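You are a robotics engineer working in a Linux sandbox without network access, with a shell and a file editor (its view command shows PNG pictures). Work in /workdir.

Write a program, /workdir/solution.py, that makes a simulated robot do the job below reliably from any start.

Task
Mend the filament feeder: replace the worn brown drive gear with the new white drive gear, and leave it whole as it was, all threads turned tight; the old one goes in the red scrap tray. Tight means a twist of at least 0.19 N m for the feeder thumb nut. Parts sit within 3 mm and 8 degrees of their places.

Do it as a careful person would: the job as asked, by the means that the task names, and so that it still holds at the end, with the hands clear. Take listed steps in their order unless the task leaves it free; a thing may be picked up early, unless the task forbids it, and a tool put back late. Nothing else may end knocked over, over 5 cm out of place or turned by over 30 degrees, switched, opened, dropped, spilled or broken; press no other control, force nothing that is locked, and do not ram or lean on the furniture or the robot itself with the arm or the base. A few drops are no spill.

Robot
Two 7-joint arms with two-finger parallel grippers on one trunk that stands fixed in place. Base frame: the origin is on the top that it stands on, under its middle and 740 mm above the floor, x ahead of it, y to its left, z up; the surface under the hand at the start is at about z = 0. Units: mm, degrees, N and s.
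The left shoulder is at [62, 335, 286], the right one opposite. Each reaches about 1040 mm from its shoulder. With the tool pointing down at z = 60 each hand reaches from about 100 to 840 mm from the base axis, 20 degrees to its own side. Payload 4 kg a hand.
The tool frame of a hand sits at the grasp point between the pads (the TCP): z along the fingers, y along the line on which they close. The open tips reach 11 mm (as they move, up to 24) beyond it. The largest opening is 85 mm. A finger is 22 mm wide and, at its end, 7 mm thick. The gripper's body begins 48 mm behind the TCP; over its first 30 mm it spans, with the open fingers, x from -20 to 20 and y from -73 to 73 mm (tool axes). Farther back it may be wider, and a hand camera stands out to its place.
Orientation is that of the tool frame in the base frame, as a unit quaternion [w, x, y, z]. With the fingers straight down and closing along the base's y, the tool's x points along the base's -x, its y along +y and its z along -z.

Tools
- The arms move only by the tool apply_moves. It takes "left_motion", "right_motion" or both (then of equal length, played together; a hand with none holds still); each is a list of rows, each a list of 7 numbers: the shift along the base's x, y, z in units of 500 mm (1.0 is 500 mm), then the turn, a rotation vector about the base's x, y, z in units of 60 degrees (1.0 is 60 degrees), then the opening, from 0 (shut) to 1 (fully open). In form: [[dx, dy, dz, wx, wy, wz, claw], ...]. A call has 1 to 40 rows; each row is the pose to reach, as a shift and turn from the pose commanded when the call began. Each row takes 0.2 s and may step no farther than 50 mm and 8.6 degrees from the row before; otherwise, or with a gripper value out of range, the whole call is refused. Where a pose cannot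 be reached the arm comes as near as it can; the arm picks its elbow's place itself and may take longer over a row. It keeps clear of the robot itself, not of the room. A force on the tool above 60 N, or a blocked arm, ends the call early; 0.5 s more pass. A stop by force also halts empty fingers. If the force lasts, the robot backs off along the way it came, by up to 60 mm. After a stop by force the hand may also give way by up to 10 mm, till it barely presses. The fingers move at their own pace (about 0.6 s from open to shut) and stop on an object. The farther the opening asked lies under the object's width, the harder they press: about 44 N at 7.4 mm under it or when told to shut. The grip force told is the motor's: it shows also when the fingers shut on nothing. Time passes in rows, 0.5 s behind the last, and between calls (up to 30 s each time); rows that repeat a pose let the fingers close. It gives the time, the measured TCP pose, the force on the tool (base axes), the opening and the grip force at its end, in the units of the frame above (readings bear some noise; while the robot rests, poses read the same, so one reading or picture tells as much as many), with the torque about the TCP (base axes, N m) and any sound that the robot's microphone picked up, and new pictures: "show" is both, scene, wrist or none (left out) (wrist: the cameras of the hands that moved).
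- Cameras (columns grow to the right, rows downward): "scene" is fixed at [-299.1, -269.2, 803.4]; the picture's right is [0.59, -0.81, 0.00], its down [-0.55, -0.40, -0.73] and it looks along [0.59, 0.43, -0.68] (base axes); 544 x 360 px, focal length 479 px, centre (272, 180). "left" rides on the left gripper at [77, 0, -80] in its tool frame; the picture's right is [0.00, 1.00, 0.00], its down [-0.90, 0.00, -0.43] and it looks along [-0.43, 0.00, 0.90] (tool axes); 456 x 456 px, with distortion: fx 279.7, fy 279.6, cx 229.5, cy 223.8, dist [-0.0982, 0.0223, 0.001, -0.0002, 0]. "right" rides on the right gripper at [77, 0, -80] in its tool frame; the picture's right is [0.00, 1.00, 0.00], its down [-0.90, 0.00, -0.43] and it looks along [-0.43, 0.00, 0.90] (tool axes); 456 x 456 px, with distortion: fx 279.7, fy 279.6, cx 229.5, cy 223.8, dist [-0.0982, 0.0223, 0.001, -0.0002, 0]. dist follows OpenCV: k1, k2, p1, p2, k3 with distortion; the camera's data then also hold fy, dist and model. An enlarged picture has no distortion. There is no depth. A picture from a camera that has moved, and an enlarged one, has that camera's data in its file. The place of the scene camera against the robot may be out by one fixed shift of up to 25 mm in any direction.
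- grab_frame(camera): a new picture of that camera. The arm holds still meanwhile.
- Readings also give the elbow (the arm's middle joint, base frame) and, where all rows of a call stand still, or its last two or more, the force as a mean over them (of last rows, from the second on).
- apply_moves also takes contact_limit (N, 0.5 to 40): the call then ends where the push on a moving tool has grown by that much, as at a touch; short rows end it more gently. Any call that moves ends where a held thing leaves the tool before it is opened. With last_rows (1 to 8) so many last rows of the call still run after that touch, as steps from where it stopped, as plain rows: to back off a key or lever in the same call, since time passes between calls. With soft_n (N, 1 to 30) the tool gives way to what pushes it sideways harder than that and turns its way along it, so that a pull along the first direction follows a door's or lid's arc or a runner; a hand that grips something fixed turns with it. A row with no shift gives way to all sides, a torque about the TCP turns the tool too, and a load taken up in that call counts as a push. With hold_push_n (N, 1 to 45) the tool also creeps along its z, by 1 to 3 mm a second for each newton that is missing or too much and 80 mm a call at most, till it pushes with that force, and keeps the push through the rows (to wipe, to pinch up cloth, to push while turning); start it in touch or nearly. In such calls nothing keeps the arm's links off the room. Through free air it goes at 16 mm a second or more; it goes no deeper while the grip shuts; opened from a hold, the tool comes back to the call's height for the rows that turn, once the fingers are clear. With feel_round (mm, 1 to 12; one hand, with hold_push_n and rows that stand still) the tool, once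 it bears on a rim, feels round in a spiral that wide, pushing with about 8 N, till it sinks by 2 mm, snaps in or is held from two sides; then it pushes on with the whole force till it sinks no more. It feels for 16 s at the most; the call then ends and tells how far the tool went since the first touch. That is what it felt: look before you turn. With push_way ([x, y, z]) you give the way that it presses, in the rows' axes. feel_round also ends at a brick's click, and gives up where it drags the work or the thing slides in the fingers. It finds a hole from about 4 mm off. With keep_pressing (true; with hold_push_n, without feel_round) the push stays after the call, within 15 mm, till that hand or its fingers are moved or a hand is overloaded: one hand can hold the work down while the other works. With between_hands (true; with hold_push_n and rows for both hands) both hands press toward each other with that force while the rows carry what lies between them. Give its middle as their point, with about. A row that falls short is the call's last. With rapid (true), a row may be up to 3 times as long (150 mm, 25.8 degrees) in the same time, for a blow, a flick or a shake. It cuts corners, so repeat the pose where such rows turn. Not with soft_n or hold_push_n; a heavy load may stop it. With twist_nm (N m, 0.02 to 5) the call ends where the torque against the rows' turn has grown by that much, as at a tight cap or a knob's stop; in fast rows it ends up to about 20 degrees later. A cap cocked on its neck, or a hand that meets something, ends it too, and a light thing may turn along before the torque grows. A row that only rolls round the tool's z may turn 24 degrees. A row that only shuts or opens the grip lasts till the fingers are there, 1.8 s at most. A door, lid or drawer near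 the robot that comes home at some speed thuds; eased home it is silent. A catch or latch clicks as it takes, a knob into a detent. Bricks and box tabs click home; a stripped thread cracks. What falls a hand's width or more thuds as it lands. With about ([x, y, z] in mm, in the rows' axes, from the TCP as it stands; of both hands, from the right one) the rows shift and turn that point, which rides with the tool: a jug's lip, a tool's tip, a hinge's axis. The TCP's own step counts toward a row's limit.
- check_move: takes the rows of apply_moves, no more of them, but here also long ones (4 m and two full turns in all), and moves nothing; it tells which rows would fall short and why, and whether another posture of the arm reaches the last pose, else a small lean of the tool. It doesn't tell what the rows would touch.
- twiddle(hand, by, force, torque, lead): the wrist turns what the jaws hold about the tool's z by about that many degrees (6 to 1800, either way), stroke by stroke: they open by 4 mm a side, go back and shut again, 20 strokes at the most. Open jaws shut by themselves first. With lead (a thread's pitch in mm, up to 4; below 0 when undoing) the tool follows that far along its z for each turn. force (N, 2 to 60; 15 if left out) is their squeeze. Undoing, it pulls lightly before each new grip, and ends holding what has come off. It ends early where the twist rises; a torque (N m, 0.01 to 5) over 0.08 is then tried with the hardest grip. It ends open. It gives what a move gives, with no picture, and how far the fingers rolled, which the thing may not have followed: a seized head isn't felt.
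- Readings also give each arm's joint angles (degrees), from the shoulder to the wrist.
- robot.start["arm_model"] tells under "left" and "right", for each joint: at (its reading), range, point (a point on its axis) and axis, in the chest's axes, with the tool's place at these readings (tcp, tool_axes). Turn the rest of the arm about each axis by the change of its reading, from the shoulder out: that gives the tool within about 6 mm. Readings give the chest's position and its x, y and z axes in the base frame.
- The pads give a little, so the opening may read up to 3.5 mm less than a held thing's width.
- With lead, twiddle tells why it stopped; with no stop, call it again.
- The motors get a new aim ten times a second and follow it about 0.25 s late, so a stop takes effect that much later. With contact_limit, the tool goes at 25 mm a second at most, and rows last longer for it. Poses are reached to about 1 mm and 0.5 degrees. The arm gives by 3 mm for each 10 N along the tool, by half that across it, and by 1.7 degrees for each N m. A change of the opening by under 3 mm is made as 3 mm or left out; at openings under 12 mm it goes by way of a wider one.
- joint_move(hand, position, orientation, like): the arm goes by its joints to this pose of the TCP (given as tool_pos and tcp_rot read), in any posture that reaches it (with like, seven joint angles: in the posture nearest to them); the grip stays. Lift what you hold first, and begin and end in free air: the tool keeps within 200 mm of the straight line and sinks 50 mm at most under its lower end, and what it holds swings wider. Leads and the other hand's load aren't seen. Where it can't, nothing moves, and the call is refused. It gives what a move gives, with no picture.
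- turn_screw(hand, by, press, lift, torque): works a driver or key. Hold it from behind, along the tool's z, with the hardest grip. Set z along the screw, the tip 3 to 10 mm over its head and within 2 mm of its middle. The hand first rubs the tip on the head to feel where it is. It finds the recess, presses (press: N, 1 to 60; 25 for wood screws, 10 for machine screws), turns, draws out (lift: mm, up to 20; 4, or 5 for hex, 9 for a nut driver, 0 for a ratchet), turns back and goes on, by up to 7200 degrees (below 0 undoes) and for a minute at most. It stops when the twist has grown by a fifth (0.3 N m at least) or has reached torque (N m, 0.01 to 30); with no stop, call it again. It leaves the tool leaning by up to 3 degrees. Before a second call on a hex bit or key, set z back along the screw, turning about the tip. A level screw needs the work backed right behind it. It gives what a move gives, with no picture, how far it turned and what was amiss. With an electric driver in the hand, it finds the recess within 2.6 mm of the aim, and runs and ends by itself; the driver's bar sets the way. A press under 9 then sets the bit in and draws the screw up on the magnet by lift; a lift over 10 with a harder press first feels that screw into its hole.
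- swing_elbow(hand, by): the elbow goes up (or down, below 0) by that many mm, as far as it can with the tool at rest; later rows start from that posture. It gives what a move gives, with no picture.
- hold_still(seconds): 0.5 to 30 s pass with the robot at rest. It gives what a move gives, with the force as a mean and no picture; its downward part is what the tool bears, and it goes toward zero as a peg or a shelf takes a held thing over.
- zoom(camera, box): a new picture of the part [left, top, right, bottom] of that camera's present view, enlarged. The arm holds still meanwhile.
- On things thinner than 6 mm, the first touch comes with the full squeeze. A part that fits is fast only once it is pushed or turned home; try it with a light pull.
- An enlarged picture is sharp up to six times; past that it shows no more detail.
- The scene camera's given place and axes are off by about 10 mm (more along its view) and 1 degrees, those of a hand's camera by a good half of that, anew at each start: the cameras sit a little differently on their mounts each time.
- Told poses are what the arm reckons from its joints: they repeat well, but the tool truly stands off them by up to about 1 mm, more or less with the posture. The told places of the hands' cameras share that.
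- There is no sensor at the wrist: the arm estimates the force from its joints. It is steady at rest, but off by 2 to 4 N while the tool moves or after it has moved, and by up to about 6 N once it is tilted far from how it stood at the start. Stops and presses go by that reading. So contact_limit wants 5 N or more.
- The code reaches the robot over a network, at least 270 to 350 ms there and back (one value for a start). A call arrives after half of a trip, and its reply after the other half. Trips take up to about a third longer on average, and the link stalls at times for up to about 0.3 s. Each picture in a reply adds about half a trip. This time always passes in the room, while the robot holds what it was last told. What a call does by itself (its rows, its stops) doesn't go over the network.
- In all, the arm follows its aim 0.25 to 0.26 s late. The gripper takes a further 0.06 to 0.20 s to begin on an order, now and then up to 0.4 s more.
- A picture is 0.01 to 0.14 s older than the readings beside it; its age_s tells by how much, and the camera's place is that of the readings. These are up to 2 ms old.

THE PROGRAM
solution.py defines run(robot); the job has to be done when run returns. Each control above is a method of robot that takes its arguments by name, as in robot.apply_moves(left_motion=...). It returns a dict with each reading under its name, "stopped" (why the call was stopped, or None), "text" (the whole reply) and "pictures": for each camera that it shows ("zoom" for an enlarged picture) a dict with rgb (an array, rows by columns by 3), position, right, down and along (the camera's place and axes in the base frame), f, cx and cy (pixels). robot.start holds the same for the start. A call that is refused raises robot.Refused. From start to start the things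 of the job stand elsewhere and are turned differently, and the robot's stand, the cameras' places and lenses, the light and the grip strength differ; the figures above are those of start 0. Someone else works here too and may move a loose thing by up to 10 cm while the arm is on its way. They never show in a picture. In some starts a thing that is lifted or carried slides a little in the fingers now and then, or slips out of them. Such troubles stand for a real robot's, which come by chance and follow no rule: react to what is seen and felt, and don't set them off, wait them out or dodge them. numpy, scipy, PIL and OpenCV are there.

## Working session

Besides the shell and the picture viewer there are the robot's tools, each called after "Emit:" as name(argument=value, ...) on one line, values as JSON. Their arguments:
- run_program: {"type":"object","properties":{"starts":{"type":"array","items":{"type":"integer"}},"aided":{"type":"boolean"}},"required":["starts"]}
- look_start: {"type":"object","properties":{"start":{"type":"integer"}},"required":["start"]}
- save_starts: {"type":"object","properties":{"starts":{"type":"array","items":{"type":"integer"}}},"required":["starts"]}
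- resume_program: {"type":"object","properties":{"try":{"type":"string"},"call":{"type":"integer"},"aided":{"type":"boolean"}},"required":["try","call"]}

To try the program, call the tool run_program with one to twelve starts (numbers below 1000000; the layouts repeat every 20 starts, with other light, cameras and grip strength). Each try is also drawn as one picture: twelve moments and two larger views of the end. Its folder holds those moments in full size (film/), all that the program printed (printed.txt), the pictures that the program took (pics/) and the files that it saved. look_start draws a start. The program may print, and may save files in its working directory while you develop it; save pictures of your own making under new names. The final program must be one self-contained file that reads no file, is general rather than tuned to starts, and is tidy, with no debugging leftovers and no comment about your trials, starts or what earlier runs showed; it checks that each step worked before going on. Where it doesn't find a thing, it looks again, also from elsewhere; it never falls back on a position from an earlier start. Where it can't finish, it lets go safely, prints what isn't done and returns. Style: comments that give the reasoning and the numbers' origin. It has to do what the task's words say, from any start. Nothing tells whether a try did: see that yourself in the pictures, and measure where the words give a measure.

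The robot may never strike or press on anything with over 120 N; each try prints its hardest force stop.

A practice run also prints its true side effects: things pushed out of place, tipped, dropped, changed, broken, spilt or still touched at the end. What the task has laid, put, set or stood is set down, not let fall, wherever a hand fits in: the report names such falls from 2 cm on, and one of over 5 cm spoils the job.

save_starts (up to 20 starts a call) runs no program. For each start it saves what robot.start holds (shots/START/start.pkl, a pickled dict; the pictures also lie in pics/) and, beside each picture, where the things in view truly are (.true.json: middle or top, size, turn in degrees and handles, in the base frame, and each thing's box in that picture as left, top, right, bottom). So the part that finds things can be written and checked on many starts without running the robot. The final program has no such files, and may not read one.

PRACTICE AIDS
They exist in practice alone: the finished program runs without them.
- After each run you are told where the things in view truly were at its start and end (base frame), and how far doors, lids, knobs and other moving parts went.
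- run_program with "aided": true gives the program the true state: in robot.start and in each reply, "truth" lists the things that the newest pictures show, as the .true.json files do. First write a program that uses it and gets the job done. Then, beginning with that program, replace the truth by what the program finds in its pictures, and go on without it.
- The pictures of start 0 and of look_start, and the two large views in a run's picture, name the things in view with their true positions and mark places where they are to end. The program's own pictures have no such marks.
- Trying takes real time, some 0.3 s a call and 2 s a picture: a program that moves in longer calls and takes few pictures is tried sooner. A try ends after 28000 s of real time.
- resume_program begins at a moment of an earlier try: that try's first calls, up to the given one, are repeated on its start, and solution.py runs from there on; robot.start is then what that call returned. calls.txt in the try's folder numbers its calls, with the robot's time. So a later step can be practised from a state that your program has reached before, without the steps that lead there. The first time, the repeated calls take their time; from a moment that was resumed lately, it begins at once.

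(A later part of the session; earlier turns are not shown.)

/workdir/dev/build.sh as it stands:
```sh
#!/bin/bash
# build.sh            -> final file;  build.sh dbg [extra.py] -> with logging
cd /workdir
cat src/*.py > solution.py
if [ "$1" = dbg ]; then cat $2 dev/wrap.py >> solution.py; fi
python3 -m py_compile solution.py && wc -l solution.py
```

```bash
cd /workdir; cat src/i_job.py; cat dev/wrap.py dev/chaos.py
```

```text
# ---------------------------------------------------------------------------
# The job
# ---------------------------------------------------------------------------

PITCH = 1.0  # of the M6 studs
# The twist reading scatters by 0.1 N m and a nut keeps some 0.03 N m less than the
# wrist felt, so 0.45 N m is safely over the 0.19 asked for; the thread bears 0.65.
SNUG, TIGHT = 0.3, 0.45
# A look from above gives a mounted part's height to about 2.5 mm. One that has hung
# up on teeth, a stud or a shaft's end is 6 mm high and more.
HIGH = 4.5


class Job(Handling):

    def __init__(self, robot):
        super().__init__(robot)
        gear_shaft = Post(-20, 78)
        self.wheel = Part('feed wheel', WHEEL, 'yellow', Post(20, 98), rest=85, seat=84, width=32, tips=6)
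        self.nuts = [Part(f'thumb nut by the {end}', NUT, 'black', Post(station, 86), rest=85.5, seat=79, width=24.5, tips=4)
                     for end, station in (('wheel', 72), ('gear', -72))]
        self.cover = Part('gear cover', COVER, 'orange', Post(0, 98), rest=74, seat=74, width=40, tips=1.5)
        self.bearing = Part('thrust bearing', BEARING, 'dark red', gear_shaft, rest=75.5, seat=66, width=22, tips=1.5)
        self.old_gear, self.new_gear = (
            Part(f'{colour} drive gear', GEAR, colour, gear_shaft, rest=34, seat=34, width=19, tips=24)
            for colour in ('brown', 'white'))
        self.tray = Thing('scrap tray', TRAY, 'red')
        self.things = [self.wheel, *self.nuts, self.cover, self.bearing, self.old_gear, self.new_gear, self.tray]

    def steps(self):
        """The leaflet's order: strip the feeder from the top down, and build it up again."""
        kept = [self.wheel, *self.nuts, self.cover, self.bearing]
        return ([('find the feeder, the new gear and the tray', self.get_ready, ())]
                + [(f'take off the {part.name}', self.take_off, (part,)) for part in kept]
                + [('put the old gear in the tray', self.scrap, ())]
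                + [(f'fit the {part.name}', self.put_on, (part,)) for part in [self.new_gear, *reversed(kept)]]
                + [('see that the old gear is still in the tray', self.scrap, ())])

    def get_ready(self):
        # The idle hand waits high up and out to its side.
        self.other_arm.rise(400)
        self.other_arm.move(at_height(self.other_arm.foot + [270, 230, 0], 400))
        views = self.find_feeder()
        for part in (self.wheel, *self.nuts, self.cover, self.bearing, self.old_gear):
            part.post.place = self.on_feeder(part.post.station, 0)
            part.position, part.rotation = at_height(part.post.place, part.seat), turn('z', self.feeder_heading)
            part.mounted = True
        for thing in (self.new_gear, self.tray):
            if not self.search(thing, views):
                self.locate(thing)

    # ----- Taking apart -----

    def unscrew(self, nut):
        """Turns the gripped nut off its stud, about six turns, and ends holding it."""
        self.held = None
        for _ in range(10):
            if 'still held' in self.arm.twiddle(by=-1800, force=15, lead=-PITCH):
                # The hand has followed the nut up, so it sits as it was gripped.
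                self.held = nut
                return
            self.follow_nut(nut)
        raise Trouble(f'the {nut.name} does not come off')

    def follow_nut(self, nut):
        """Sees how far a nut has gone and sets the open fingers round it again, as they may have slipped."""
        self.arm.set_fingers(nut.width + 20)
        if not self.see_mounted(nut, approach=False):
            raise Trouble(f'the {nut.name} is not on its stud')
        self.arm.move(nut.position + (nut.tips + finger_reach(nut.width)) * UP, lean=0, step=SLOW_STEP, tolerance=0.7)

    def ease_bearing(self):
        """Pushes the bearing up its shaft with the old gear, until it lies loose on the shaft's end.

        Its fit takes up to 25 N, all that the pads hold on steel; on the gear's teeth they hold twice that.
        """
        gear, bearing, across = self.old_gear, self.bearing, 2 * self.old_gear.shape.radius
        # The tips go no lower than the teeth, 14 mm over the gear's foot: filament fittings lie below.
        teeth = gear.position + (14 + finger_reach(across)) * UP
        self.travel([(teeth, self.feeder_heading + turned, 0.0) for turned in (0, 180)], WIDEST, without=gear, above=25)
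        self.lower(teeth, 'the fingers met something before they were round the old gear')
        self.arm.set_fingers(0)
        if abs(self.arm.width - across) > 3.5:
            raise Trouble('the fingers did not get the old gear')
        loose = bearing.post.top - 0.5
        # The arm gives by 1 mm for each 2 N or so; 1.5 mm at a time, it pulls 45 N at the most.
        for _ in range(22):
            if self.arm.position[2] - teeth[2] > loose - bearing.seat:
                break
            self.arm.nudge(1.5 * UP)
        self.arm.move(teeth, step=2)
        self.arm.set_fingers(WIDEST)
        if not self.see_mounted(bearing) or bearing.position[2] < loose - 3:
            raise Trouble('the bearing does not come loose')
        bearing.position[2] = loose

    def take_off(self, part):
        self.stand_up(part)
        # One that has slipped out of the fingers may lie on the feeder.
        if part.position[2] > 0:
            if part is self.bearing and part.mounted and part.position[2] < part.rest - 1:
                self.ease_bearing()
            self.reach_round(part)
            self.grip(part)
            if part.shape is NUT and part.mounted:
                self.unscrew(part)
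            self.lift()
            self.put_aside()

    def is_scrapped(self):
        gear, tray = self.old_gear, self.tray
        self.locate(gear)
        if gear.mounted:
            return False
        self.locate(tray)
        # Between the tray's walls the gear's middle has 26 by 16 mm of play each way; the pictures add 4.
        along, across, _ = abs((gear.middle - tray.position) @ tray.rotation)
        return along < 30 and across < 20 and gear.bulk()[:, 2].min() < TRAY_FLOOR + 5

    def scrap(self):
        gear = self.old_gear
        if self.is_scrapped():
            return
        if gear.tipped:
            self.stand_up(gear)
        self.pick_up(gear)
        self.locate(self.tray)
        # Close to the arm's foot the hand only gets down with the wrist leaning outward.
        floor = at_height(self.tray.position, TRAY_FLOOR)
        inward = heading(self.arm.foot - floor)
        self.set_down((floor, bearing, -tipped * math.cos(math.radians(bearing - inward)))
                      for tipped in (0, 9, 18) for bearing in self.bearings())
        if not self.is_scrapped():
            raise Trouble('the old gear is not in the tray')

    # ----- Putting together -----

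    def slide_on(self, part):
        """Lowers the held part onto its post until a light push takes it no farther."""
        post, rest = part.post, at_height(part.post.place, part.rest)
        first = self.feeder_heading if post.bearing is None else post.bearing
        bearings = [first, first + 180] if part.shape.boxes else self.bearings(first)
        _, bearing, _ = self.travel([self.carrying_pose(rest, bearing) for bearing in bearings],
                                    above=post.top - part.rest + 12)
        # Up to 20 degrees the hand makes up for a swing; a nut has to turn about the tool's own axis.
        if not self.measure_hold() or abs(self.hold_lean) > 20 or part.shape is NUT and (
                abs(self.hold_lean) > 3 or abs(self.hold_position[0]) > 2):
            raise Trouble(f'the {part.name} has slid too far in the fingers')
        # The shafts' chamfers take up about 1 mm. If it sits on a shaft's end all the same, it is
        # tried a little to each side; if it stops lower down, on teeth or studs, a little turned.
        asides = [radius * turn('z', angle)[:, 0] for radius in (1.0, 2.0) for angle in range(0, 360, 60)]
        turns = [0.6, -0.6, 1.2, -1.2] if part.shape.boxes else [4, -4, 8, -8]
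        aside, turned, foot = np.zeros(3), 0.0, post.top
        # The height is felt to about 1.5 mm; a part with a long way down is allowed twice that.
        down = part.rest + (3 if post.top - part.rest > 6 else 1.5)
        while True:
            self.arm.move(*self.carrying_pose(at_height(rest, foot + 2.5) + aside, bearing + turned),
                          step=SLOW_STEP, tolerance=0.4)
            # The second, firmer push lets a chamfer draw the hand over.
            for limit, step in ((TOUCH, 3), (14, 1.5)):
                self.arm.feel(self.carrying_pose(rest + aside - 10 * UP, bearing)[0], limit=limit, step=step)
                foot = self.held_pose()[0][2]
                if foot < down and (part is not self.bearing or limit > TOUCH):
                    part.mounted = True
                    return
            if foot < post.top - 3 and turns:
                turned = turns.pop(0)
            elif asides and foot >= post.top - 3:
                aside = asides.pop(0)
            else:
                raise Trouble(f'the {part.name} does not go on')

    def press(self, part, force):
        """Presses on a part with the fingertips, which straddle the shaft, and feels how high it then is."""
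        reach = part.shape.height + finger_reach(0)
        over = at_height(part.position, max(part.position[2] + reach, part.post.top + finger_reach(0)) + 1)
        self.travel([(over, bearing, 0.0) for bearing in self.bearings()], 13, without=part, above=10)
        self.arm.feel(at_height(over, part.seat + reach - 3))
        self.arm.push(force, 2.4)
        part.position[2] = self.arm.position[2] - reach
        self.arm.rise(over[2] + 10, 10)

    def press_home(self, part):
        """Push fits take 5 to 45 N. The wheel goes its last millimetre with a snap."""
        for force in (30, 45, 45):
            self.press(part, force)
            high = part.position[2] - part.seat
            # Touch tells the height to about 0.7 mm.
            if high < 1.5 and (force == 45 or ('snap' in self.arm.heard if part is self.wheel else high < 0.5)):
                return
        raise Trouble(f'the {part.name} does not go home')

    def screw_on(self, nut):
        """Runs a nut down until the twist rises with the nut on the cover, then tightens it."""
        rounds_down = jams = 0
        for _ in range(10):
            rose = 'rose' in self.arm.twiddle(by=900, force=15, lead=PITCH, torque=SNUG)
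            self.follow_nut(nut)
            # It has 6 mm to go, and the picture gives its height to about 1.5 mm.
            if nut.position[2] < nut.seat + 2.5:
                rounds_down += 1
                # Fingers too weak for the twist asked slip instead. The hardest grip slips at 0.35 N m
                # and more, so five turns after the nut was seen down it is tight even without a stop.
                surely = rounds_down > 2
                if rose or surely:
                    tight = 'rose' in self.arm.twiddle(by=90, force=60, lead=PITCH, torque=TIGHT)
                    self.follow_nut(nut)
                    if tight or surely:
                        return
            elif rose:
                jams += 1
                if jams % 2 == 0:
                    # Stiff for the second time and still high up: it has started askew and is backed off.
                    self.arm.twiddle(by=-720, force=15, lead=-PITCH)
                    self.follow_nut(nut)
        raise Trouble(f'the {nut.name} does not tighten')

    def see_on_feeder(self, part):
        if not self.see_mounted(part):
            raise Trouble(f'the {part.name} is not on the feeder')

    def put_on(self, part):
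        self.stand_up(part)
        self.arm.heard = ''
        pressed = part in (self.bearing, self.wheel)
        if not part.mounted or part.position[2] > part.rest + HIGH:
            self.pick_up(part)
            self.slide_on(part)
            if part.shape is NUT:
                part.position, self.held = self.held_pose()[0], None
            else:
                self.let_go()
        elif part.shape is NUT:
            self.reach_round(part)
        if part.shape is NUT:
            self.screw_on(part)
        elif pressed:
            self.see_on_feeder(part)
            self.press_home(part)
        self.see_on_feeder(part)
        if part.position[2] > part.seat + HIGH:
            raise Trouble(f'the {part.name} is not down on its seat')

    # ----- When a step goes wrong -----

    def carry_out(self, step, arguments):
        """Each step starts with a look, so after trouble it can simply be begun again."""
        reason = None
        for _ in range(8):
            try:
                if reason:
                    self.free_hand()
                return step(*arguments)
            except Trouble as trouble:
                reason = trouble
        raise reason

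    def withdraw(self):
        """Leaves the hand empty and clear of everything."""
        for _ in range(3):
            try:
                self.free_hand()
                return self.arm.rise(300)
            except Trouble as trouble:
                print(f'While withdrawing: {trouble}.')


def run(robot):
    job = Job(robot)
    steps = job.steps()
    for done, (_, step, arguments) in enumerate(steps):
        try:
            job.carry_out(step, arguments)
        except (Trouble, robot.Refused) as trouble:
            print(f'Stopped: {trouble}. Not done: ' + '; '.join(name for name, _, _ in steps[done:]) + '.')
            break
    else:
        print('The feeder is mended and the old gear is in the scrap tray.')
    job.withdraw()


# ---- development logging only (never part of the final file) ----
import pickle as _pk, traceback as _tb, functools as _ft
_log = open('log.txt', 'w'); _S = {'depth': 0, 'truth': {}, 'robot': None, 'clock': 0, 'n': 0, 'pics': []}
def L(*a):
    _log.write('%7.1f c%03d ' % (_S['clock'], _S['n']) + '  ' * _S['depth'] + ' '.join(str(x) for x in a) + '\n'); _log.flush()
def _f(x):
    if isinstance(x, Thing): return x.name
    if isinstance(x, np.ndarray): return str(np.round(x, 2).tolist()) if x.size <= 6 else 'R(h%.1f t%.1f)' % (heading(x[:, 0]), tilt(x)) if x.shape == (3, 3) else '..'
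    if isinstance(x, (float, np.floating)): return '%.2f' % x
    if isinstance(x, tuple): return '(' + ' '.join(_f(y) for y in x) + ')'
    if isinstance(x, (int, str, bool, np.bool_, type(None))): return str(x)
    return '.'
class _Spy:
    def __init__(s, r): s._r = r; s.start = r.start; s.Refused = r.Refused
    def __getattr__(s, name):
        def call(**kw):
            r = getattr(s._r, name)(**kw); _S['n'] += 1
            _S['clock'] = r.get('clock', _S['clock'])
            if 'truth' in r and r.get('pictures'): _S['truth'] = r['truth']
            if r.get('pictures'): _S['pics'].append((_S['n'], {k: {a: b for a, b in p.items()} for k, p in r['pictures'].items()}, r.get('truth')))
            extra = [l for l in r['text'].split('\n') if l.startswith(('heard', 'stopped', 'fingers rolled'))]
            if name == 'check_move' and 'every row' not in r['text']: L('check:', r['text'][:160].replace('\n', ' '))
            if name in ('swing_elbow',): L(name, r.get('right_tool_pos'), r.get('right_joint angles'))
            if name == 'twiddle' or extra or 'hold_push_n' in kw:
                L(name, {k: v for k, v in kw.items() if 'motion' not in k}, r.get('right_tool_pos'), 'w', r.get('right_gripper_width'), 'F', r.get('right_ft_force'), 'T', r.get('right_wrist_torque'), [e[:110] for e in extra if 'as much as was asked' not in e] or 'touch')
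            return r
        return call
_KEY = {'feed wheel': 'wheel', 'gear cover': 'cover', 'thrust bearing': 'bearing', 'brown drive gear': 'brown', 'white drive gear': 'white', 'scrap tray': 'scrap'}
def _true(thing):
    k = _KEY.get(thing.name, 'nut')
    return ' TRUE ' + str([(t['centre'], t['yaw'], t.get('tilt')) for t in _S['truth'] if k in t['name'] and 'centre' in t]) if _S['truth'] else ''
def _trace(cls, name, after=None, quiet=False):
    f = getattr(cls, name)
    @_ft.wraps(f)
    def g(self, *a, **k):
        if not quiet: L(name, *[_f(x) for x in a]); _S['depth'] += 1
        try: r = f(self, *a, **k)
        except Trouble as t:
            if not getattr(t, 'said', 0): L('TROUBLE', t); t.said = 1
            raise
        finally:
            if not quiet: _S['depth'] -= 1
        if after: L('=', name, after(self, r, *a))
        return r
    setattr(cls, name, g)
_fit = fit_pose
def fit_pose(shape, views, *a, **k):
    r = _fit(shape, views, *a, **k); _S['match'] = r[0]; _S.setdefault('matches', []).append(round(r[0], 2)); return r
def _ms():
    m = _S.get('matches'); _S['matches'] = []; return str(m)
for _n in ('take_off', 'put_on', 'scrap', 'get_ready', 'free_hand', 'locate', 'search', 'lift', 'press', 'survey', 'set_down', 'ease_bearing', 'see_lying'): _trace(Job, _n)
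_trace(Job, 'calibrate', lambda s, r: '%s mount %s feeder %s %.2f' % (r, _f(s.camera.mount), _f(s.feeder_place), s.feeder_heading), True)
_any = any_pose
def any_pose(shape, views, near):
    import time; t = time.time(); r = _any(shape, views, near); L('any_pose %.1fs near %s' % (time.time() - t, _f(near)))
    _S.setdefault('any', []).append((_S['n'], [k for k, v in globals().items() if v is shape][0], [(v.picture, v.mount.copy()) for v in views], near, _S['truth'])); return r
_trace(Job, 'accept', lambda s, r, t, v, m, p, R: '%s %s m%.2f mid %s %s' % (r, t.name, m, _f(p + R @ t.shape.middle), _f(R)) + _true(t) + _ms()[:0], True)
def _inhand(s):
    k = _KEY.get(s.held.name, 'nut'); mid = s.held_pose()[0] + s.held_pose()[1] @ s.held.shape.middle
    c = [t for t in _S['truth'] if k in t['name'] and 'centre' in t]
    if not c: return ''
    t = min(c, key=lambda t: np.linalg.norm(np.array(t['centre']) - mid))
    return ' TRUEHOLD %s tilt %s' % (np.round((np.array(t['centre']) - s.arm.position) @ s.arm.rotation, 1).tolist(), t.get('tilt'))
_trace(Job, 'measure_hold', lambda s, r: '%s %s %s mid %s lean %.1f w %.1f F %.0f m0 %.2f' % (r, s.held.name, _ms(), _f(s.hold_position + s.hold_rotation @ s.held.shape.middle), s.hold_lean, s.arm.width, s.arm.read('grasp_force'), s.camera.mount[0]) + _inhand(s), True)
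_trace(Job, 'grip', lambda s, r, p: 'post %s' % _f(p.post.place), True)
_trace(Job, 'slide_on', lambda s, r, p: 'foot %s' % _f(s.held_pose()[0]))
_trace(Job, 'travel', lambda s, r, *a: _f(r) + ' J ' + str(s.arm.read('joint angles').round().tolist()), True)
_acc = Job.accept
def _accept(self, *a):
    r = _acc(self, *a); _S['matches'] = []; return r
Job.accept = _accept
_trace(Camera, 'whole', lambda s, r: '%s %s' % (_f(s.arm.position), s.arm.read('joint angles').round().tolist()), True)
_STATES = {}
_co = Job.carry_out
def _carry(self, step, arguments):
    k = _S['k'] = _S.get('k', -1) + 1
    if _RESUME:
        st = _pk.loads(__import__('zlib').decompress(__import__('base64').b64decode(_RESUME)))
        if k < st['k']: return
        if k == st['k']:
            _S['n'] = st['n']; self.fixed, self.feeder_place, self.feeder_heading, self.camera.mount, self.arm.opening = st['job']
            for t, (d, p) in zip(self.things, st['things']):
                t.__dict__.update(d)
                if p: t.post.__dict__.update(p)
    L('STEP', k)
    _STATES[k] = _pk.dumps({'k': k, 'n': _S['n'], 'cam': ({a: b for a, b in self.camera.data.items()}, self.camera.offset, self.camera.axes),
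        'job': (self.fixed, self.feeder_place, self.feeder_heading, self.camera.mount, self.arm.opening),
        'things': [({a: b for a, b in t.__dict__.items() if a in ('position', 'rotation', 'mounted', 'dropped')}, t.post.__dict__ if hasattr(t, 'post') else None) for t in self.things]})
    return _co(self, step, arguments)
Job.carry_out = _carry
_RESUME = globals().get('_RESUME')
if _RESUME:
    def _cam(self, arm):
        self.arm = arm; self.mount = np.zeros(6)
        self.data, self.offset, self.axes = _pk.loads(__import__('zlib').decompress(__import__('base64').b64decode(_RESUME)))['cam']
    Camera.__init__ = _cam
    def _arm(self, robot, side):
        self.robot, self.side, self.reading, self.opening, self.heard = robot, side, robot.start, WIDEST, ''
        self.foot = np.add(robot.start['chest position'], _FOOT[side])
    Arm.__init__ = _arm
_run = run
def run(robot):
    try:
        _run(_Spy(robot))
    except Exception:
        L(_tb.format_exc()); print(_tb.format_exc()[-100:])
    L('end')
    _pk.dump(_S.get('any', []), open('any.pkl', 'wb'))
    _pk.dump(_STATES, open('states.pkl', 'wb'))
    _pk.dump(_S['pics'], open('pics.pkl', 'wb'))

# ---- dev only: artificial drops ----
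_rng = np.random.default_rng(0)
def _drop(self, part, tumble):
    self.stand_up(part); self.pick_up(part); arm = self.arm
    if tumble:
        foot, bearing, _ = next(self.free_places(part))
        self.travel([(foot + 90 * UP, bearing, 0.0)])
        try: arm.move(arm.position, lean=_rng.choice([-65, -50, -35, 30]))
        except Trouble: pass
        arm.set_fingers(part.width + 15)
    else:
        side = turn('z', self.feeder_heading) @ [0, _rng.choice([-1, 1]) * _rng.uniform(15, 75), 0]
        goal = self.carrying_pose(self.on_feeder(_rng.uniform(-95, 95), 108) + side, arm.bearing)
        self.travel([goal]); arm.set_fingers(part.width + 15)
    arm.set_fingers(0); L('DROPPED', part.name, 'tumble' if tumble else 'edge', _f(arm.position))
    self.free_hand()
def _safe_drop(self, part, tumble):
    try: _drop(self, part, tumble)
    except Trouble as t: L('drop failed', t); self.free_hand()
def _steps(self):
    global _rng
    _rng = np.random.default_rng(int(self.arm.reading['pictures']['right']['rgb'].sum()))
    S = [('ready', self.get_ready, ())]
    drop = lambda p, t: [('drop', lambda: _safe_drop(self, p, t), ()), ('recover ' + p.name, self.take_off, (p,))]
    S += drop(self.new_gear, 1)
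    for p in (self.wheel, *self.nuts, self.cover, self.bearing):
        S += [('off', self.take_off, (p,))]
        if p is self.wheel or p is self.nuts[0]: S += drop(p, 1)
    for p in (self.nuts[1], self.wheel, self.bearing, self.new_gear): S += drop(p, 0)
    return S
Job.steps = _steps
```

```bash
cd /workdir; sed -n 280,340p src/g_workplace.py; cat dev/ed.py; ls runs | tail -5
```

```text
            views.append(self.camera.close(point, shape.radius + 25))
        if len(views) < 2:
            return False
        match, position, rotation = any_pose(shape, views, point)
        if shape is BEARING and tilt(rotation) > 90:
            # Its two faces are alike.
            position, rotation = position + shape.height * rotation[:, 2], rotation @ turn('x', 180)
        if tilt(rotation) <= 5:
            rotation = turn('z', heading(rotation[:, 0]))
            # Three views give the height to about 1 mm; the table's is known better.
            position = at_height(position, 0) if position[2] < 2.5 else position
        if not self.accept(thing, views[0], match, position, rotation):
            return False
        thing.mounted = isinstance(thing, Part) and not thing.tipped and gap(position, thing.post.place) < 2.5
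        return True

    def see_mounted(self, part, approach=True):
        """Looks whether the part is on its shaft or stud, and how high. The camera's slant shows the height."""
        shape, post = part.shape, part.post
        seat = at_height(post.place, part.seat)
        if approach:
            self.travel([(at_height(seat, z), bearing, 0.0) for z in (165, 205) for bearing in self.bearings()], WIDEST)
        view = self.camera.close([seat, at_height(seat, post.top + shape.height)], shape.radius + 4)
        rotations = [turn('z', heading(part.rotation[:, 0]) + spin) for spin in shape.spins()]
        _, position, rotation = best_pose(shape, view, seat, rotations, lattice(
            around(0.9, 0.3), around(0.9, 0.3), np.arange(-1, post.top - part.seat + 1, 0.4)))
        match, position, rotation = fit_pose(shape, [view], position, rotation, [0.5, 0.5, 3, 0.5, 0.5, 5])
        # The part is on the axis, so what the fit puts off it along the sight line is really height.
        sight = view.position - position - shape.height * UP
        position = at_height(seat, position[2] - sight[2] * ((position - seat)[:2] @ sight[:2]) / (sight[:2] @ sight[:2]))
        if post.bearing is None and position[2] < part.seat + 3:
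            # Until the post's place has been noted, its error shows as a false height of up to 2 mm.
            position = seat
        if self.accept(part, view, match, position, turn('z', heading(rotation[:, 0]))):
            part.mounted = True
            return True
        return False

    def search(self, thing, views, near=None):
        """Takes a close look at each likely patch in these pictures; a patch `near` a place is likelier."""
        # A thing may lie on the table or on top of the feeder, but not on the leaflet or the robot.
        # The feeder's base plate is a mere ledge, and as dark as a nut.
        length, width, ledge = FEEDER_BOXES[0]
        feeder = BENCH.box(self.feeder_place, self.feeder_heading, length, width)
        ground = self.heights(0, thing) * feeder
        weights = np.where(feeder, ground > ledge, self.fixed < 60).astype(np.float32)
        for other in self.things:
            if other is not thing and other.colour == thing.colour and other.position is not None:
                weights[BENCH.disc(other.middle, other.shape.radius + 4)] = 0
        if near is not None:
            weights *= np.where(BENCH.disc(near, 130), 1.0, 0.6)
        raised = 0.7 * thing.shape.height
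        places = patches(views, thing.colour, min(thing.shape.radius, 35), ground + raised, weights)[:4]
        # From straight above, a part on its head can pass for one on its foot.
        for look in (self.see_lying,) if thing.dropped else (self.see_standing, self.see_lying):
            for place in places:
                try:
                    if look(thing, place - raised * UP):
                        return True
                except Trouble:
                    continue
def sub(path, old, new, count=1):
    path = '/workdir/' + path
    s = open(path).read(); assert old in s, (path, old); open(path, 'w').write(s.replace(old, new, count))
def between(path, a, b, new):
    path = '/workdir/' + path
    s = open(path).read(); i = s.index(a); j = s.index(b, i) if b else len(s); open(path, 'w').write(s[:i] + new + s[j:])
024_start121
024_start123
024_start126
024_start127
024_start129
```

```bash
cd /workdir; dev/build.sh dbg
```

```text
1810 solution.py
```

Emit:
run_program(starts=[145,148,142,140,141,143,146,147,149,154,157,165], aided=true)

```text
start 145: the program ran to its end; ended at 2364 s after 966 calls; force stops 0; side effects: none; picture: runs/025_start145/film.png
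truly, at the start (base frame, mm): new white drive gear middle [213.0, -134.0, 16.0], turned -152.0 degrees; orange gear cover middle [135.0, 50.0, 80.0], turned -90.0 degrees; feeder thumb nut middle [135.0, 122.0, 86.0], turned -90.0 degrees; feeder thumb nut middle [135.0, -22.0, 86.0], turned -90.0 degrees; yellow feed wheel middle [135.0, 70.0, 94.0], turned -90.0 degrees; worn brown drive gear middle [135.0, 30.0, 50.0], turned -90.0 degrees; red scrap tray inside top [250.0, -350.0, 4.0], turned -90.0 degrees; leaflet middle [492.0, -65.0, 133.0], turned -80.0 degrees; red scrap tray middle [250.0, -350.0, 14.0], turned -90.0 degrees; gear peg middle [130.0, -150.0, 9.0], turned -90.0 degrees
truly, at the end (base frame, mm): new white drive gear middle [135.0, 30.0, 50.0], turned -152.0 degrees; orange gear cover middle [135.0, 50.0, 80.0], turned -90.0 degrees; feeder thumb nut middle [135.0, 122.0, 86.0], turned 9.0 degrees; feeder thumb nut middle [135.0, -22.0, 86.0], turned 22.0 degrees; yellow feed wheel middle [135.0, 70.0, 94.0], turned -90.0 degrees; worn brown drive gear middle [250.0, -350.0, 20.0], turned -150.0 degrees; red scrap tray inside top [250.0, -350.0, 4.0], turned -90.0 degrees; red scrap tray middle [250.0, -350.0, 14.0], turned -90.0 degrees; gear peg middle [130.0, -150.0, 9.0], turned -90.0 degrees
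The feeder is mended and the old gear is in the scrap tray.

start 148: the program ran to its end; ended at 2803 s after 1351 calls; force stops 0; side effects: none; picture: runs/025_start148/film.png
truly, at the start (base frame, mm): steel pinion middle [235.0, 120.0, 46.0], turned -72.0 degrees; new white drive gear middle [135.0, -169.0, 16.0], turned -161.0 degrees; orange gear cover middle [235.0, 100.0, 80.0], turned -90.0 degrees; feeder thumb nut middle [235.0, 172.0, 86.0], turned -90.0 degrees; feeder thumb nut middle [235.0, 28.0, 86.0], turned -90.0 degrees; yellow feed wheel middle [235.0, 120.0, 94.0], turned -90.0 degrees; worn brown drive gear middle [235.0, 80.0, 50.0], turned -90.0 degrees; red scrap tray inside top [350.0, -300.0, 4.0], turned -90.0 degrees; leaflet middle [528.0, 18.0, 133.0], turned -104.0 degrees; gear peg middle [230.0, -100.0, 9.0], turned -90.0 degrees; red scrap tray middle [350.0, -300.0, 14.0], turned -90.0 degrees
truly, at the end (base frame, mm): steel pinion middle [235.0, 120.0, 46.0], turned -72.0 degrees; new white drive gear middle [135.0, -169.0, 16.0], turned -161.0 degrees; thrust bearing middle [235.0, 80.0, 70.0], turned -90.0 degrees; orange gear cover middle [340.0, 142.0, 6.0], turned -90.0 degrees; feeder thumb nut middle [211.0, 252.0, 7.0], turned 90.0 degrees; feeder thumb nut middle [311.0, -49.0, 7.0], turned 87.0 degrees; yellow feed wheel middle [121.0, 123.0, 10.0], turned -90.0 degrees; worn brown drive gear middle [235.0, 80.0, 50.0], turned -90.0 degrees; leaflet middle [528.0, 18.0, 133.0], turned -104.0 degrees; gear peg middle [230.0, -100.0, 9.0], turned -90.0 degrees
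Stopped: the gear cover was not found. Not done: take off the gear cover; take off the thrust bearing; put the old gear in the tray; fit the white drive gear; fit the thrust bearing; fit the gear cover; fit the thumb nut by the gear; fit the thumb nut by the wheel; fit the feed wheel; see that the old gear is still in the tray.

start 142: the program ran to its end; ended at 973 s after 410 calls; force stops 0; side effects: none; picture: runs/025_start142/film.png
truly, at the start (base frame, mm): new white drive gear middle [378.0, 126.0, 16.0], turned -60.0 degrees; orange gear cover middle [235.0, 200.0, 80.0], turned -90.0 degrees; feeder thumb nut middle [235.0, 272.0, 86.0], turned -90.0 degrees; feeder thumb nut middle [235.0, 128.0, 86.0], turned -90.0 degrees; yellow feed wheel middle [235.0, 220.0, 94.0], turned -90.0 degrees; worn brown drive gear middle [235.0, 180.0, 50.0], turned -90.0 degrees; red scrap tray inside top [350.0, -200.0, 4.0], turned -90.0 degrees; gear peg middle [344.0, 88.0, 9.0], turned -94.0 degrees; leaflet middle [599.0, 253.0, 133.0], turned -97.0 degrees; red scrap tray middle [350.0, -200.0, 14.0], turned -90.0 degrees
truly, at the end (base frame, mm): steel pinion middle [235.0, 220.0, 46.0], turned -58.0 degrees; new white drive gear middle [235.0, 180.0, 50.0], turned -61.0 degrees; thrust bearing middle [235.0, 180.0, 70.0], turned -78.0 degrees; orange gear cover middle [86.0, 26.0, 6.0], turned -90.0 degrees; feeder thumb nut middle [120.0, 141.0, 7.0], turned -91.0 degrees; feeder thumb nut middle [240.0, 40.0, 7.0], turned -93.0 degrees; yellow feed wheel middle [350.0, 221.0, 10.0], turned -101.0 degrees; worn brown drive gear middle [350.0, -201.0, 20.0], turned -91.0 degrees; red scrap tray inside top [350.0, -200.0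, 4.0], turned -90.0 degrees; gear peg middle [344.0, 88.0, 9.0], turned -94.0 degrees; red scrap tray middle [350.0, -200.0, 14.0], turned -90.0 degrees
Stopped: the hand has no room there or does not reach. Not done: fit the gear cover; fit the thumb nut by the gear; fit the thumb nut by the wheel; fit the feed wheel; see that the old gear is still in the tray.

start 140: the program ran to its end; ended at 1482 s after 538 calls; force stops 0; side effects: none; picture: runs/025_start140/film.png
truly, at the start (base frame, mm): new white drive gear middle [273.0, 76.0, 16.0], turned 160.0 degrees; orange gear cover middle [185.0, 200.0, 80.0], turned -90.0 degrees; feeder thumb nut middle [185.0, 272.0, 86.0], turned -90.0 degrees; feeder thumb nut middle [185.0, 128.0, 86.0], turned -90.0 degrees; yellow feed wheel middle [185.0, 220.0, 94.0], turned -90.0 degrees; worn brown drive gear middle [185.0, 180.0, 50.0], turned -90.0 degrees; red scrap tray inside top [300.0, -200.0, 4.0], turned -90.0 degrees; leaflet middle [496.0, 242.0, 133.0], turned -100.0 degrees; gear peg middle [180.0, 0.0, 9.0], turned -90.0 degrees; red scrap tray middle [300.0, -200.0, 14.0], turned -90.0 degrees
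truly, at the end (base frame, mm): new white drive gear middle [185.0, 180.0, 50.0], turned 159.0 degrees; orange gear cover middle [186.0, 200.0, 80.0], turned -90.0 degrees; feeder thumb nut middle [185.0, 272.0, 86.0], turned -110.0 degrees; feeder thumb nut middle [185.0, 128.0, 86.0], turned 78.0 degrees; yellow feed wheel middle [185.0, 220.0, 94.0], turned -89.0 degrees; worn brown drive gear middle [301.0, -199.0, 20.0], turned -90.0 degrees; red scrap tray inside top [300.0, -200.0, 4.0], turned -90.0 degrees; red scrap tray middle [300.0, -200.0, 14.0], turned -90.0 degrees; gear peg middle [180.0, 0.0, 9.0], turned -90.0 degrees
The feeder is mended and the old gear is in the scrap tray.

start 141: the program ran to its end; ended at 2928 s after 1653 calls; force stops 0; side effects: none; picture: runs/025_start141/film.png
truly, at the start (base frame, mm): new white drive gear middle [304.0, 44.0, 16.0], turned -86.0 degrees; orange gear cover middle [185.0, 200.0, 80.0], turned -90.0 degrees; feeder thumb nut middle [185.0, 272.0, 86.0], turned -90.0 degrees; feeder thumb nut middle [185.0, 128.0, 86.0], turned -90.0 degrees; yellow feed wheel middle [185.0, 220.0, 94.0], turned -90.0 degrees; worn brown drive gear middle [185.0, 180.0, 50.0], turned -90.0 degrees; red scrap tray inside top [300.0, -200.0, 4.0], turned -90.0 degrees; leaflet middle [504.0, 150.0, 133.0], turned -97.0 degrees; gear peg middle [180.0, 0.0, 9.0], turned -90.0 degrees; red scrap tray middle [300.0, -200.0, 14.0], turned -90.0 degrees
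truly, at the end (base frame, mm): steel pinion middle [185.0, 220.0, 46.0], turned -72.0 degrees; new white drive gear middle [304.0, 44.0, 16.0], turned -86.0 degrees; thrust bearing middle [185.0, 180.0, 70.0], turned -90.0 degrees; orange gear cover middle [420.0, -140.0, 6.0], turned 90.0 degrees; feeder thumb nut middle [300.0, 150.0, 7.0], turned 90.0 degrees; feeder thumb nut middle [260.0, -42.0, 7.0], turned 93.0 degrees; yellow feed wheel middle [301.0, 219.0, 10.0], turned -91.0 degrees; worn brown drive gear middle [185.0, 180.0, 50.0], turned -90.0 degrees; red scrap tray inside top [300.0, -200.0, 4.0], turned -90.0 degrees; red scrap tray middle [300.0, -200.0, 14.0], turned -90.0 degrees; gear peg middle [180.0, 0.0, 9.0], turned -90.0 degrees; leaflet middle [493.0, 151.0, 133.0], turned -100.0 degrees
Stopped: the gear cover was not found. Not done: take off the gear cover; take off the thrust bearing; put the old gear in the tray; fit the white drive gear; fit the thrust bearing; fit the gear cover; fit the thumb nut by the gear; fit the thumb nut by the wheel; fit the feed wheel; see that the old gear is still in the tray.

start 143: the program ran to its end; ended at 1575 s after 529 calls; force stops 0; side effects: none; picture: runs/025_start143/film.png
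truly, at the start (base frame, mm): new white drive gear middle [359.0, 104.0, 16.0], turned 159.0 degrees; orange gear cover middle [235.0, 150.0, 80.0], turned -90.0 degrees; feeder thumb nut middle [235.0, 222.0, 86.0], turned -90.0 degrees; feeder thumb nut middle [235.0, 78.0, 86.0], turned -90.0 degrees; yellow feed wheel middle [235.0, 170.0, 94.0], turned -90.0 degrees; worn brown drive gear middle [235.0, 130.0, 50.0], turned -90.0 degrees; red scrap tray inside top [350.0, -250.0, 4.0], turned -90.0 degrees; gear peg middle [230.0, -50.0, 9.0], turned -90.0 degrees; leaflet middle [619.0, 287.0, 133.0], turned -101.0 degrees; red scrap tray middle [350.0, -250.0, 14.0], turned -90.0 degrees
truly, at the end (base frame, mm): new white drive gear middle [235.0, 130.0, 50.0], turned 159.0 degrees; orange gear cover middle [235.0, 150.0, 80.0], turned -90.0 degrees; feeder thumb nut middle [235.0, 222.0, 86.0], turned -115.0 degrees; feeder thumb nut middle [235.0, 78.0, 86.0], turned 77.0 degrees; yellow feed wheel middle [235.0, 170.0, 94.0], turned -91.0 degrees; worn brown drive gear middle [351.0, -251.0, 20.0], turned -90.0 degrees; red scrap tray inside top [350.0, -250.0, 4.0], turned -90.0 degrees; red scrap tray middle [350.0, -250.0, 14.0], turned -90.0 degrees; gear peg middle [230.0, -50.0, 9.0], turned -90.0 degrees
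The feeder is mended and the old gear is in the scrap tray.

start 146: the program ran to its end; ended at 1518 s after 533 calls; force stops 0; side effects: none; picture: runs/025_start146/film.png
truly, at the start (base frame, mm): new white drive gear middle [151.0, 2.0, 16.0], turned -85.0 degrees; orange gear cover middle [235.0, 150.0, 80.0], turned -90.0 degrees; feeder thumb nut middle [235.0, 222.0, 86.0], turned -90.0 degrees; feeder thumb nut middle [235.0, 78.0, 86.0], turned -90.0 degrees; yellow feed wheel middle [235.0, 170.0, 94.0], turned -90.0 degrees; worn brown drive gear middle [235.0, 130.0, 50.0], turned -90.0 degrees; red scrap tray inside top [350.0, -250.0, 4.0], turned -90.0 degrees; leaflet middle [544.0, 133.0, 133.0], turned -74.0 degrees; gear peg middle [230.0, -50.0, 9.0], turned -90.0 degrees; red scrap tray middle [350.0, -250.0, 14.0], turned -90.0 degrees
truly, at the end (base frame, mm): new white drive gear middle [235.0, 130.0, 50.0], turned -80.0 degrees; orange gear cover middle [235.0, 150.0, 80.0], turned -90.0 degrees; feeder thumb nut middle [235.0, 222.0, 86.0], turned -143.0 degrees; feeder thumb nut middle [235.0, 78.0, 86.0], turned 84.0 degrees; yellow feed wheel middle [235.0, 170.0, 94.0], turned -92.0 degrees; worn brown drive gear middle [351.0, -250.0, 20.0], turned -89.0 degrees; red scrap tray inside top [350.0, -250.0, 4.0], turned -90.0 degrees; red scrap tray middle [350.0, -250.0, 14.0], turned -90.0 degrees; gear peg middle [230.0, -50.0, 9.0], turned -90.0 degrees
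The feeder is mended and the old gear is in the scrap tray.

start 147: the program ran to its end; ended at 1485 s after 511 calls; force stops 0; side effects: none; picture: runs/025_start147/film.png
truly, at the start (base frame, mm): new white drive gear middle [347.0, -195.0, 16.0], turned 22.0 degrees; orange gear cover middle [235.0, 50.0, 80.0], turned -90.0 degrees; feeder thumb nut middle [235.0, 122.0, 86.0], turned -90.0 degrees; feeder thumb nut middle [235.0, -22.0, 86.0], turned -90.0 degrees; yellow feed wheel middle [235.0, 70.0, 94.0], turned -90.0 degrees; worn brown drive gear middle [235.0, 30.0, 50.0], turned -90.0 degrees; red scrap tray inside top [350.0, -350.0, 4.0], turned -90.0 degrees; leaflet middle [554.0, 103.0, 133.0], turned -109.0 degrees; red scrap tray middle [350.0, -350.0, 14.0], turned -90.0 degrees; gear peg middle [230.0, -150.0, 9.0], turned -90.0 degrees
truly, at the end (base frame, mm): new white drive gear middle [235.0, 30.0, 50.0], turned 21.0 degrees; orange gear cover middle [235.0, 50.0, 80.0], turned -90.0 degrees; feeder thumb nut middle [235.0, 122.0, 86.0], turned 64.0 degrees; feeder thumb nut middle [235.0, -22.0, 86.0], turned 70.0 degrees; yellow feed wheel middle [235.0, 70.0, 94.0], turned -90.0 degrees; worn brown drive gear middle [351.0, -350.0, 20.0], turned -91.0 degrees; red scrap tray inside top [350.0, -350.0, 4.0], turned -90.0 degrees; red scrap tray middle [350.0, -350.0, 14.0], turned -90.0 degrees; gear peg middle [230.0, -150.0, 9.0], turned -90.0 degrees
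The feeder is mended and the old gear is in the scrap tray.

start 149: the program ran to its end; ended at 1542 s after 538 calls; force stops 0; side effects: none; picture: runs/025_start149/film.png
truly, at the start (base frame, mm): new white drive gear middle [369.0, 38.0, 16.0], turned -13.0 degrees; orange gear cover middle [235.0, 200.0, 80.0], turned -90.0 degrees; feeder thumb nut middle [235.0, 272.0, 86.0], turned -90.0 degrees; feeder thumb nut middle [235.0, 128.0, 86.0], turned -90.0 degrees; yellow feed wheel middle [235.0, 220.0, 94.0], turned -90.0 degrees; worn brown drive gear middle [235.0, 180.0, 50.0], turned -90.0 degrees; red scrap tray inside top [350.0, -200.0, 4.0], turned -90.0 degrees; leaflet middle [528.0, 311.0, 133.0], turned -90.0 degrees; gear peg middle [230.0, 0.0, 9.0], turned -90.0 degrees; red scrap tray middle [350.0, -200.0, 14.0], turned -90.0 degrees
truly, at the end (base frame, mm): new white drive gear middle [235.0, 180.0, 50.0], turned -13.0 degrees; orange gear cover middle [236.0, 200.0, 80.0], turned -90.0 degrees; feeder thumb nut middle [235.0, 272.0, 86.0], turned -113.0 degrees; feeder thumb nut middle [235.0, 128.0, 86.0], turned -107.0 degrees; yellow feed wheel middle [235.0, 220.0, 94.0], turned -30.0 degrees; worn brown drive gear middle [349.0, -201.0, 20.0], turned -88.0 degrees; red scrap tray inside top [350.0, -200.0, 4.0], turned -90.0 degrees; red scrap tray middle [350.0, -200.0, 14.0], turned -90.0 degrees; gear peg middle [230.0, 0.0, 9.0], turned -90.0 degrees; leaflet middle [528.0, 311.0, 133.0], turned -90.0 degrees
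The feeder is mended and the old gear is in the scrap tray.

start 154: the program ran to its end; ended at 1512 s after 532 calls; force stops 0; side effects: none; picture: runs/025_start154/film.png
truly, at the start (base frame, mm): orange gear cover middle [235.0, 150.0, 80.0], turned -90.0 degrees; feeder thumb nut middle [235.0, 222.0, 86.0], turned -90.0 degrees; feeder thumb nut middle [235.0, 78.0, 86.0], turned -90.0 degrees; yellow feed wheel middle [235.0, 170.0, 94.0], turned -90.0 degrees; worn brown drive gear middle [235.0, 130.0, 50.0], turned -90.0 degrees; red scrap tray inside top [350.0, -250.0, 4.0], turned -90.0 degrees; leaflet middle [619.0, 182.0, 133.0], turned -86.0 degrees; gear peg middle [230.0, -50.0, 9.0], turned -90.0 degrees; red scrap tray middle [350.0, -250.0, 14.0], turned -90.0 degrees
truly, at the end (base frame, mm): orange gear cover middle [235.0, 150.0, 80.0], turned -90.0 degrees; feeder thumb nut middle [235.0, 222.0, 86.0], turned -112.0 degrees; worn brown drive gear middle [350.0, -249.0, 20.0], turned -89.0 degrees; red scrap tray inside top [350.0, -250.0, 4.0], turned -90.0 degrees; red scrap tray middle [350.0, -250.0, 14.0], turned -90.0 degrees
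The feeder is mended and the old gear is in the scrap tray.

start 157: the program ran to its end; ended at 1593 s after 537 calls; force stops 0; side effects: none; picture: runs/025_start157/film.png
truly, at the start (base frame, mm): new white drive gear middle [277.0, 30.0, 16.0], turned 103.0 degrees; orange gear cover middle [185.0, 200.0, 80.0], turned -90.0 degrees; feeder thumb nut middle [185.0, 272.0, 86.0], turned -90.0 degrees; feeder thumb nut middle [185.0, 128.0, 86.0], turned -90.0 degrees; yellow feed wheel middle [185.0, 220.0, 94.0], turned -90.0 degrees; worn brown drive gear middle [185.0, 180.0, 50.0], turned -90.0 degrees; red scrap tray inside top [300.0, -200.0, 4.0], turned -90.0 degrees; leaflet middle [463.0, 156.0, 133.0], turned -80.0 degrees; gear peg middle [180.0, 0.0, 9.0], turned -90.0 degrees; red scrap tray middle [300.0, -200.0, 14.0], turned -90.0 degrees
truly, at the end (base frame, mm): new white drive gear middle [185.0, 180.0, 50.0], turned 103.0 degrees; orange gear cover middle [185.0, 200.0, 80.0], turned -90.0 degrees; feeder thumb nut middle [185.0, 272.0, 86.0], turned 65.0 degrees; feeder thumb nut middle [185.0, 128.0, 86.0], turned 77.0 degrees; yellow feed wheel middle [185.0, 220.0, 94.0], turned -90.0 degrees; worn brown drive gear middle [300.0, -201.0, 20.0], turned -90.0 degrees; red scrap tray inside top [300.0, -200.0, 4.0], turned -90.0 degrees; red scrap tray middle [300.0, -200.0, 14.0], turned -90.0 degrees; gear peg middle [180.0, 0.0, 9.0], turned -90.0 degrees
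The feeder is mended and the old gear is in the scrap tray.

start 165: the program ran to its end; ended at 1781 s after 640 calls; force stops 0; side effects: none; picture: runs/025_start165/film.png
truly, at the start (base frame, mm): steel pinion middle [135.0, 70.0, 46.0], turned -72.0 degrees; new white drive gear middle [213.0, -134.0, 16.0], turned -152.0 degrees; orange gear cover middle [135.0, 50.0, 80.0], turned -90.0 degrees; feeder thumb nut middle [135.0, 122.0, 86.0], turned -90.0 degrees; feeder thumb nut middle [135.0, -22.0, 86.0], turned -90.0 degrees; yellow feed wheel middle [135.0, 70.0, 94.0], turned -90.0 degrees; worn brown drive gear middle [135.0, 30.0, 50.0], turned -90.0 degrees; red scrap tray inside top [250.0, -350.0, 4.0], turned -90.0 degrees; leaflet middle [492.0, -65.0, 133.0], turned -80.0 degrees; red scrap tray middle [250.0, -350.0, 14.0], turned -90.0 degrees; gear peg middle [130.0, -150.0, 9.0], turned -90.0 degrees
truly, at the end (base frame, mm): steel pinion middle [135.0, 70.0, 46.0], turned -72.0 degrees; new white drive gear middle [135.0, 29.0, 50.0], turned -152.0 degrees; orange gear cover middle [135.0, 50.0, 80.0], turned -90.0 degrees; feeder thumb nut middle [135.0, 122.0, 86.0], turned 53.0 degrees; feeder thumb nut middle [135.0, -22.0, 86.0], turned 78.0 degrees; yellow feed wheel middle [135.0, 70.0, 94.0], turned -90.0 degrees; worn brown drive gear middle [249.0, -350.0, 20.0], turned -148.0 degrees; red scrap tray inside top [250.0, -350.0, 4.0], turned -90.0 degrees; red scrap tray middle [250.0, -350.0, 14.0], turned -90.0 degrees; gear peg middle [130.0, -150.0, 9.0], turned -90.0 degrees
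The feeder is mended and the old gear is in the scrap tray.
```

```bash
cd /workdir/runs; for s in 148 141 142 145 165; do echo == $s; grep -n "TROUBLE\|STEP" 025_start$s/log.txt | cut -c1-130 | head -40; done
```

```text
== 148
1:    0.0 c000 STEP 0
26:   82.6 c063 STEP 1
41:  116.8 c086 STEP 2
61:  366.3 c124 STEP 3
81:  613.1 c160 STEP 4
93:  636.6 c178     TROUBLE stopped in row 4 (right hand): the held thing left the tool; the commanded pose is now the measured on
193: 1043.6 c398     TROUBLE the gear cover was not found
263: 1328.3 c555     TROUBLE the gear cover was not found
334: 1619.2 c711     TROUBLE the gear cover was not found
404: 1914.0 c870     TROUBLE the gear cover was not found
475: 2209.5 c1031     TROUBLE the gear cover was not found
545: 2506.4 c1191     TROUBLE the gear cover was not found
615: 2798.2 c1350     TROUBLE the gear cover was not found
== 141
1:    0.0 c000 STEP 0
25:   77.6 c062 STEP 1
40:  113.5 c086 STEP 2
61:  387.6 c128 STEP 3
81:  633.5 c164 STEP 4
93:  660.5 c182     TROUBLE stopped in row 4 (right hand): the held thing left the tool; the commanded pose is now the measured on
228: 1137.8 c497     TROUBLE the gear cover was not found
306: 1432.6 c687     TROUBLE the gear cover was not found
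385: 1733.1 c882     TROUBLE the gear cover was not found
464: 2028.2 c1075     TROUBLE the gear cover was not found
543: 2326.6 c1269     TROUBLE the gear cover was not found
621: 2621.0 c1458     TROUBLE the gear cover was not found
700: 2921.8 c1651     TROUBLE the gear cover was not found
== 142
1:    0.0 c000 STEP 0
25:   83.7 c063 STEP 1
39:  116.5 c085     TROUBLE the feed wheel found nothing to stand on
58:  164.7 c121 STEP 2
79:  441.2 c163 STEP 3
99:  695.2 c199 STEP 4
113:  726.9 c223 STEP 5
131:  786.2 c267 STEP 6
154:  834.6 c303 STEP 7
171:  875.2 c331 STEP 8
195:  928.1 c370 STEP 9
203:  939.7 c378   TROUBLE the fingers met something before they were round the gear cover
209:  944.9 c383   TROUBLE the hand has no room there or does not reach
215:  952.3 c389   TROUBLE the hand has no room there or does not reach
221:  955.9 c393   TROUBLE the hand has no room there or does not reach
227:  959.6 c397   TROUBLE the hand has no room there or does not reach
233:  963.2 c401   TROUBLE the hand has no room there or does not reach
239:  966.9 c405   TROUBLE the hand has no room there or does not reach
245:  970.6 c409   TROUBLE the hand has no room there or does not reach
== 145
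1:    0.0 c000 STEP 0
26:   89.2 c064 STEP 1
41:  127.4 c089 STEP 2
61:  370.8 c127 STEP 3
81:  624.8 c164 STEP 4
95:  657.9 c188 STEP 5
113:  726.6 c237 STEP 6
151:  787.4 c288 STEP 7
171:  836.6 c319 STEP 8
206:  910.2 c369     TROUBLE stopped in row 2 (right hand): the held thing left the tool; the commanded pose is now the measured o
229:  952.5 c400 STEP 9
250:  994.7 c431 STEP 10
337: 1208.4 c570     TROUBLE the thumb nut by the gear has slid too far in the fingers
451: 1823.0 c776 STEP 11
492: 1863.0 c822       TROUBLE the hand has no room there or does not reach
532: 2272.7 c903 STEP 12
566: 2347.1 c955 STEP 13
== 165
1:    0.0 c000 STEP 0
26:   88.7 c067 STEP 1
41:  123.8 c090 STEP 2
61:  366.5 c127 STEP 3
81:  620.2 c166 STEP 4
95:  653.3 c190 STEP 5
113:  716.5 c235 STEP 6
151:  778.7 c287 STEP 7
172:  825.3 c320 STEP 8
207:  897.3 c371 STEP 9
228:  938.9 c402 STEP 10
261: 1259.2 c464 STEP 11
294: 1289.7 c499       TROUBLE the hand has no room there or does not reach
341: 1700.1 c585 STEP 12
371: 1764.3 c629 STEP 13
```

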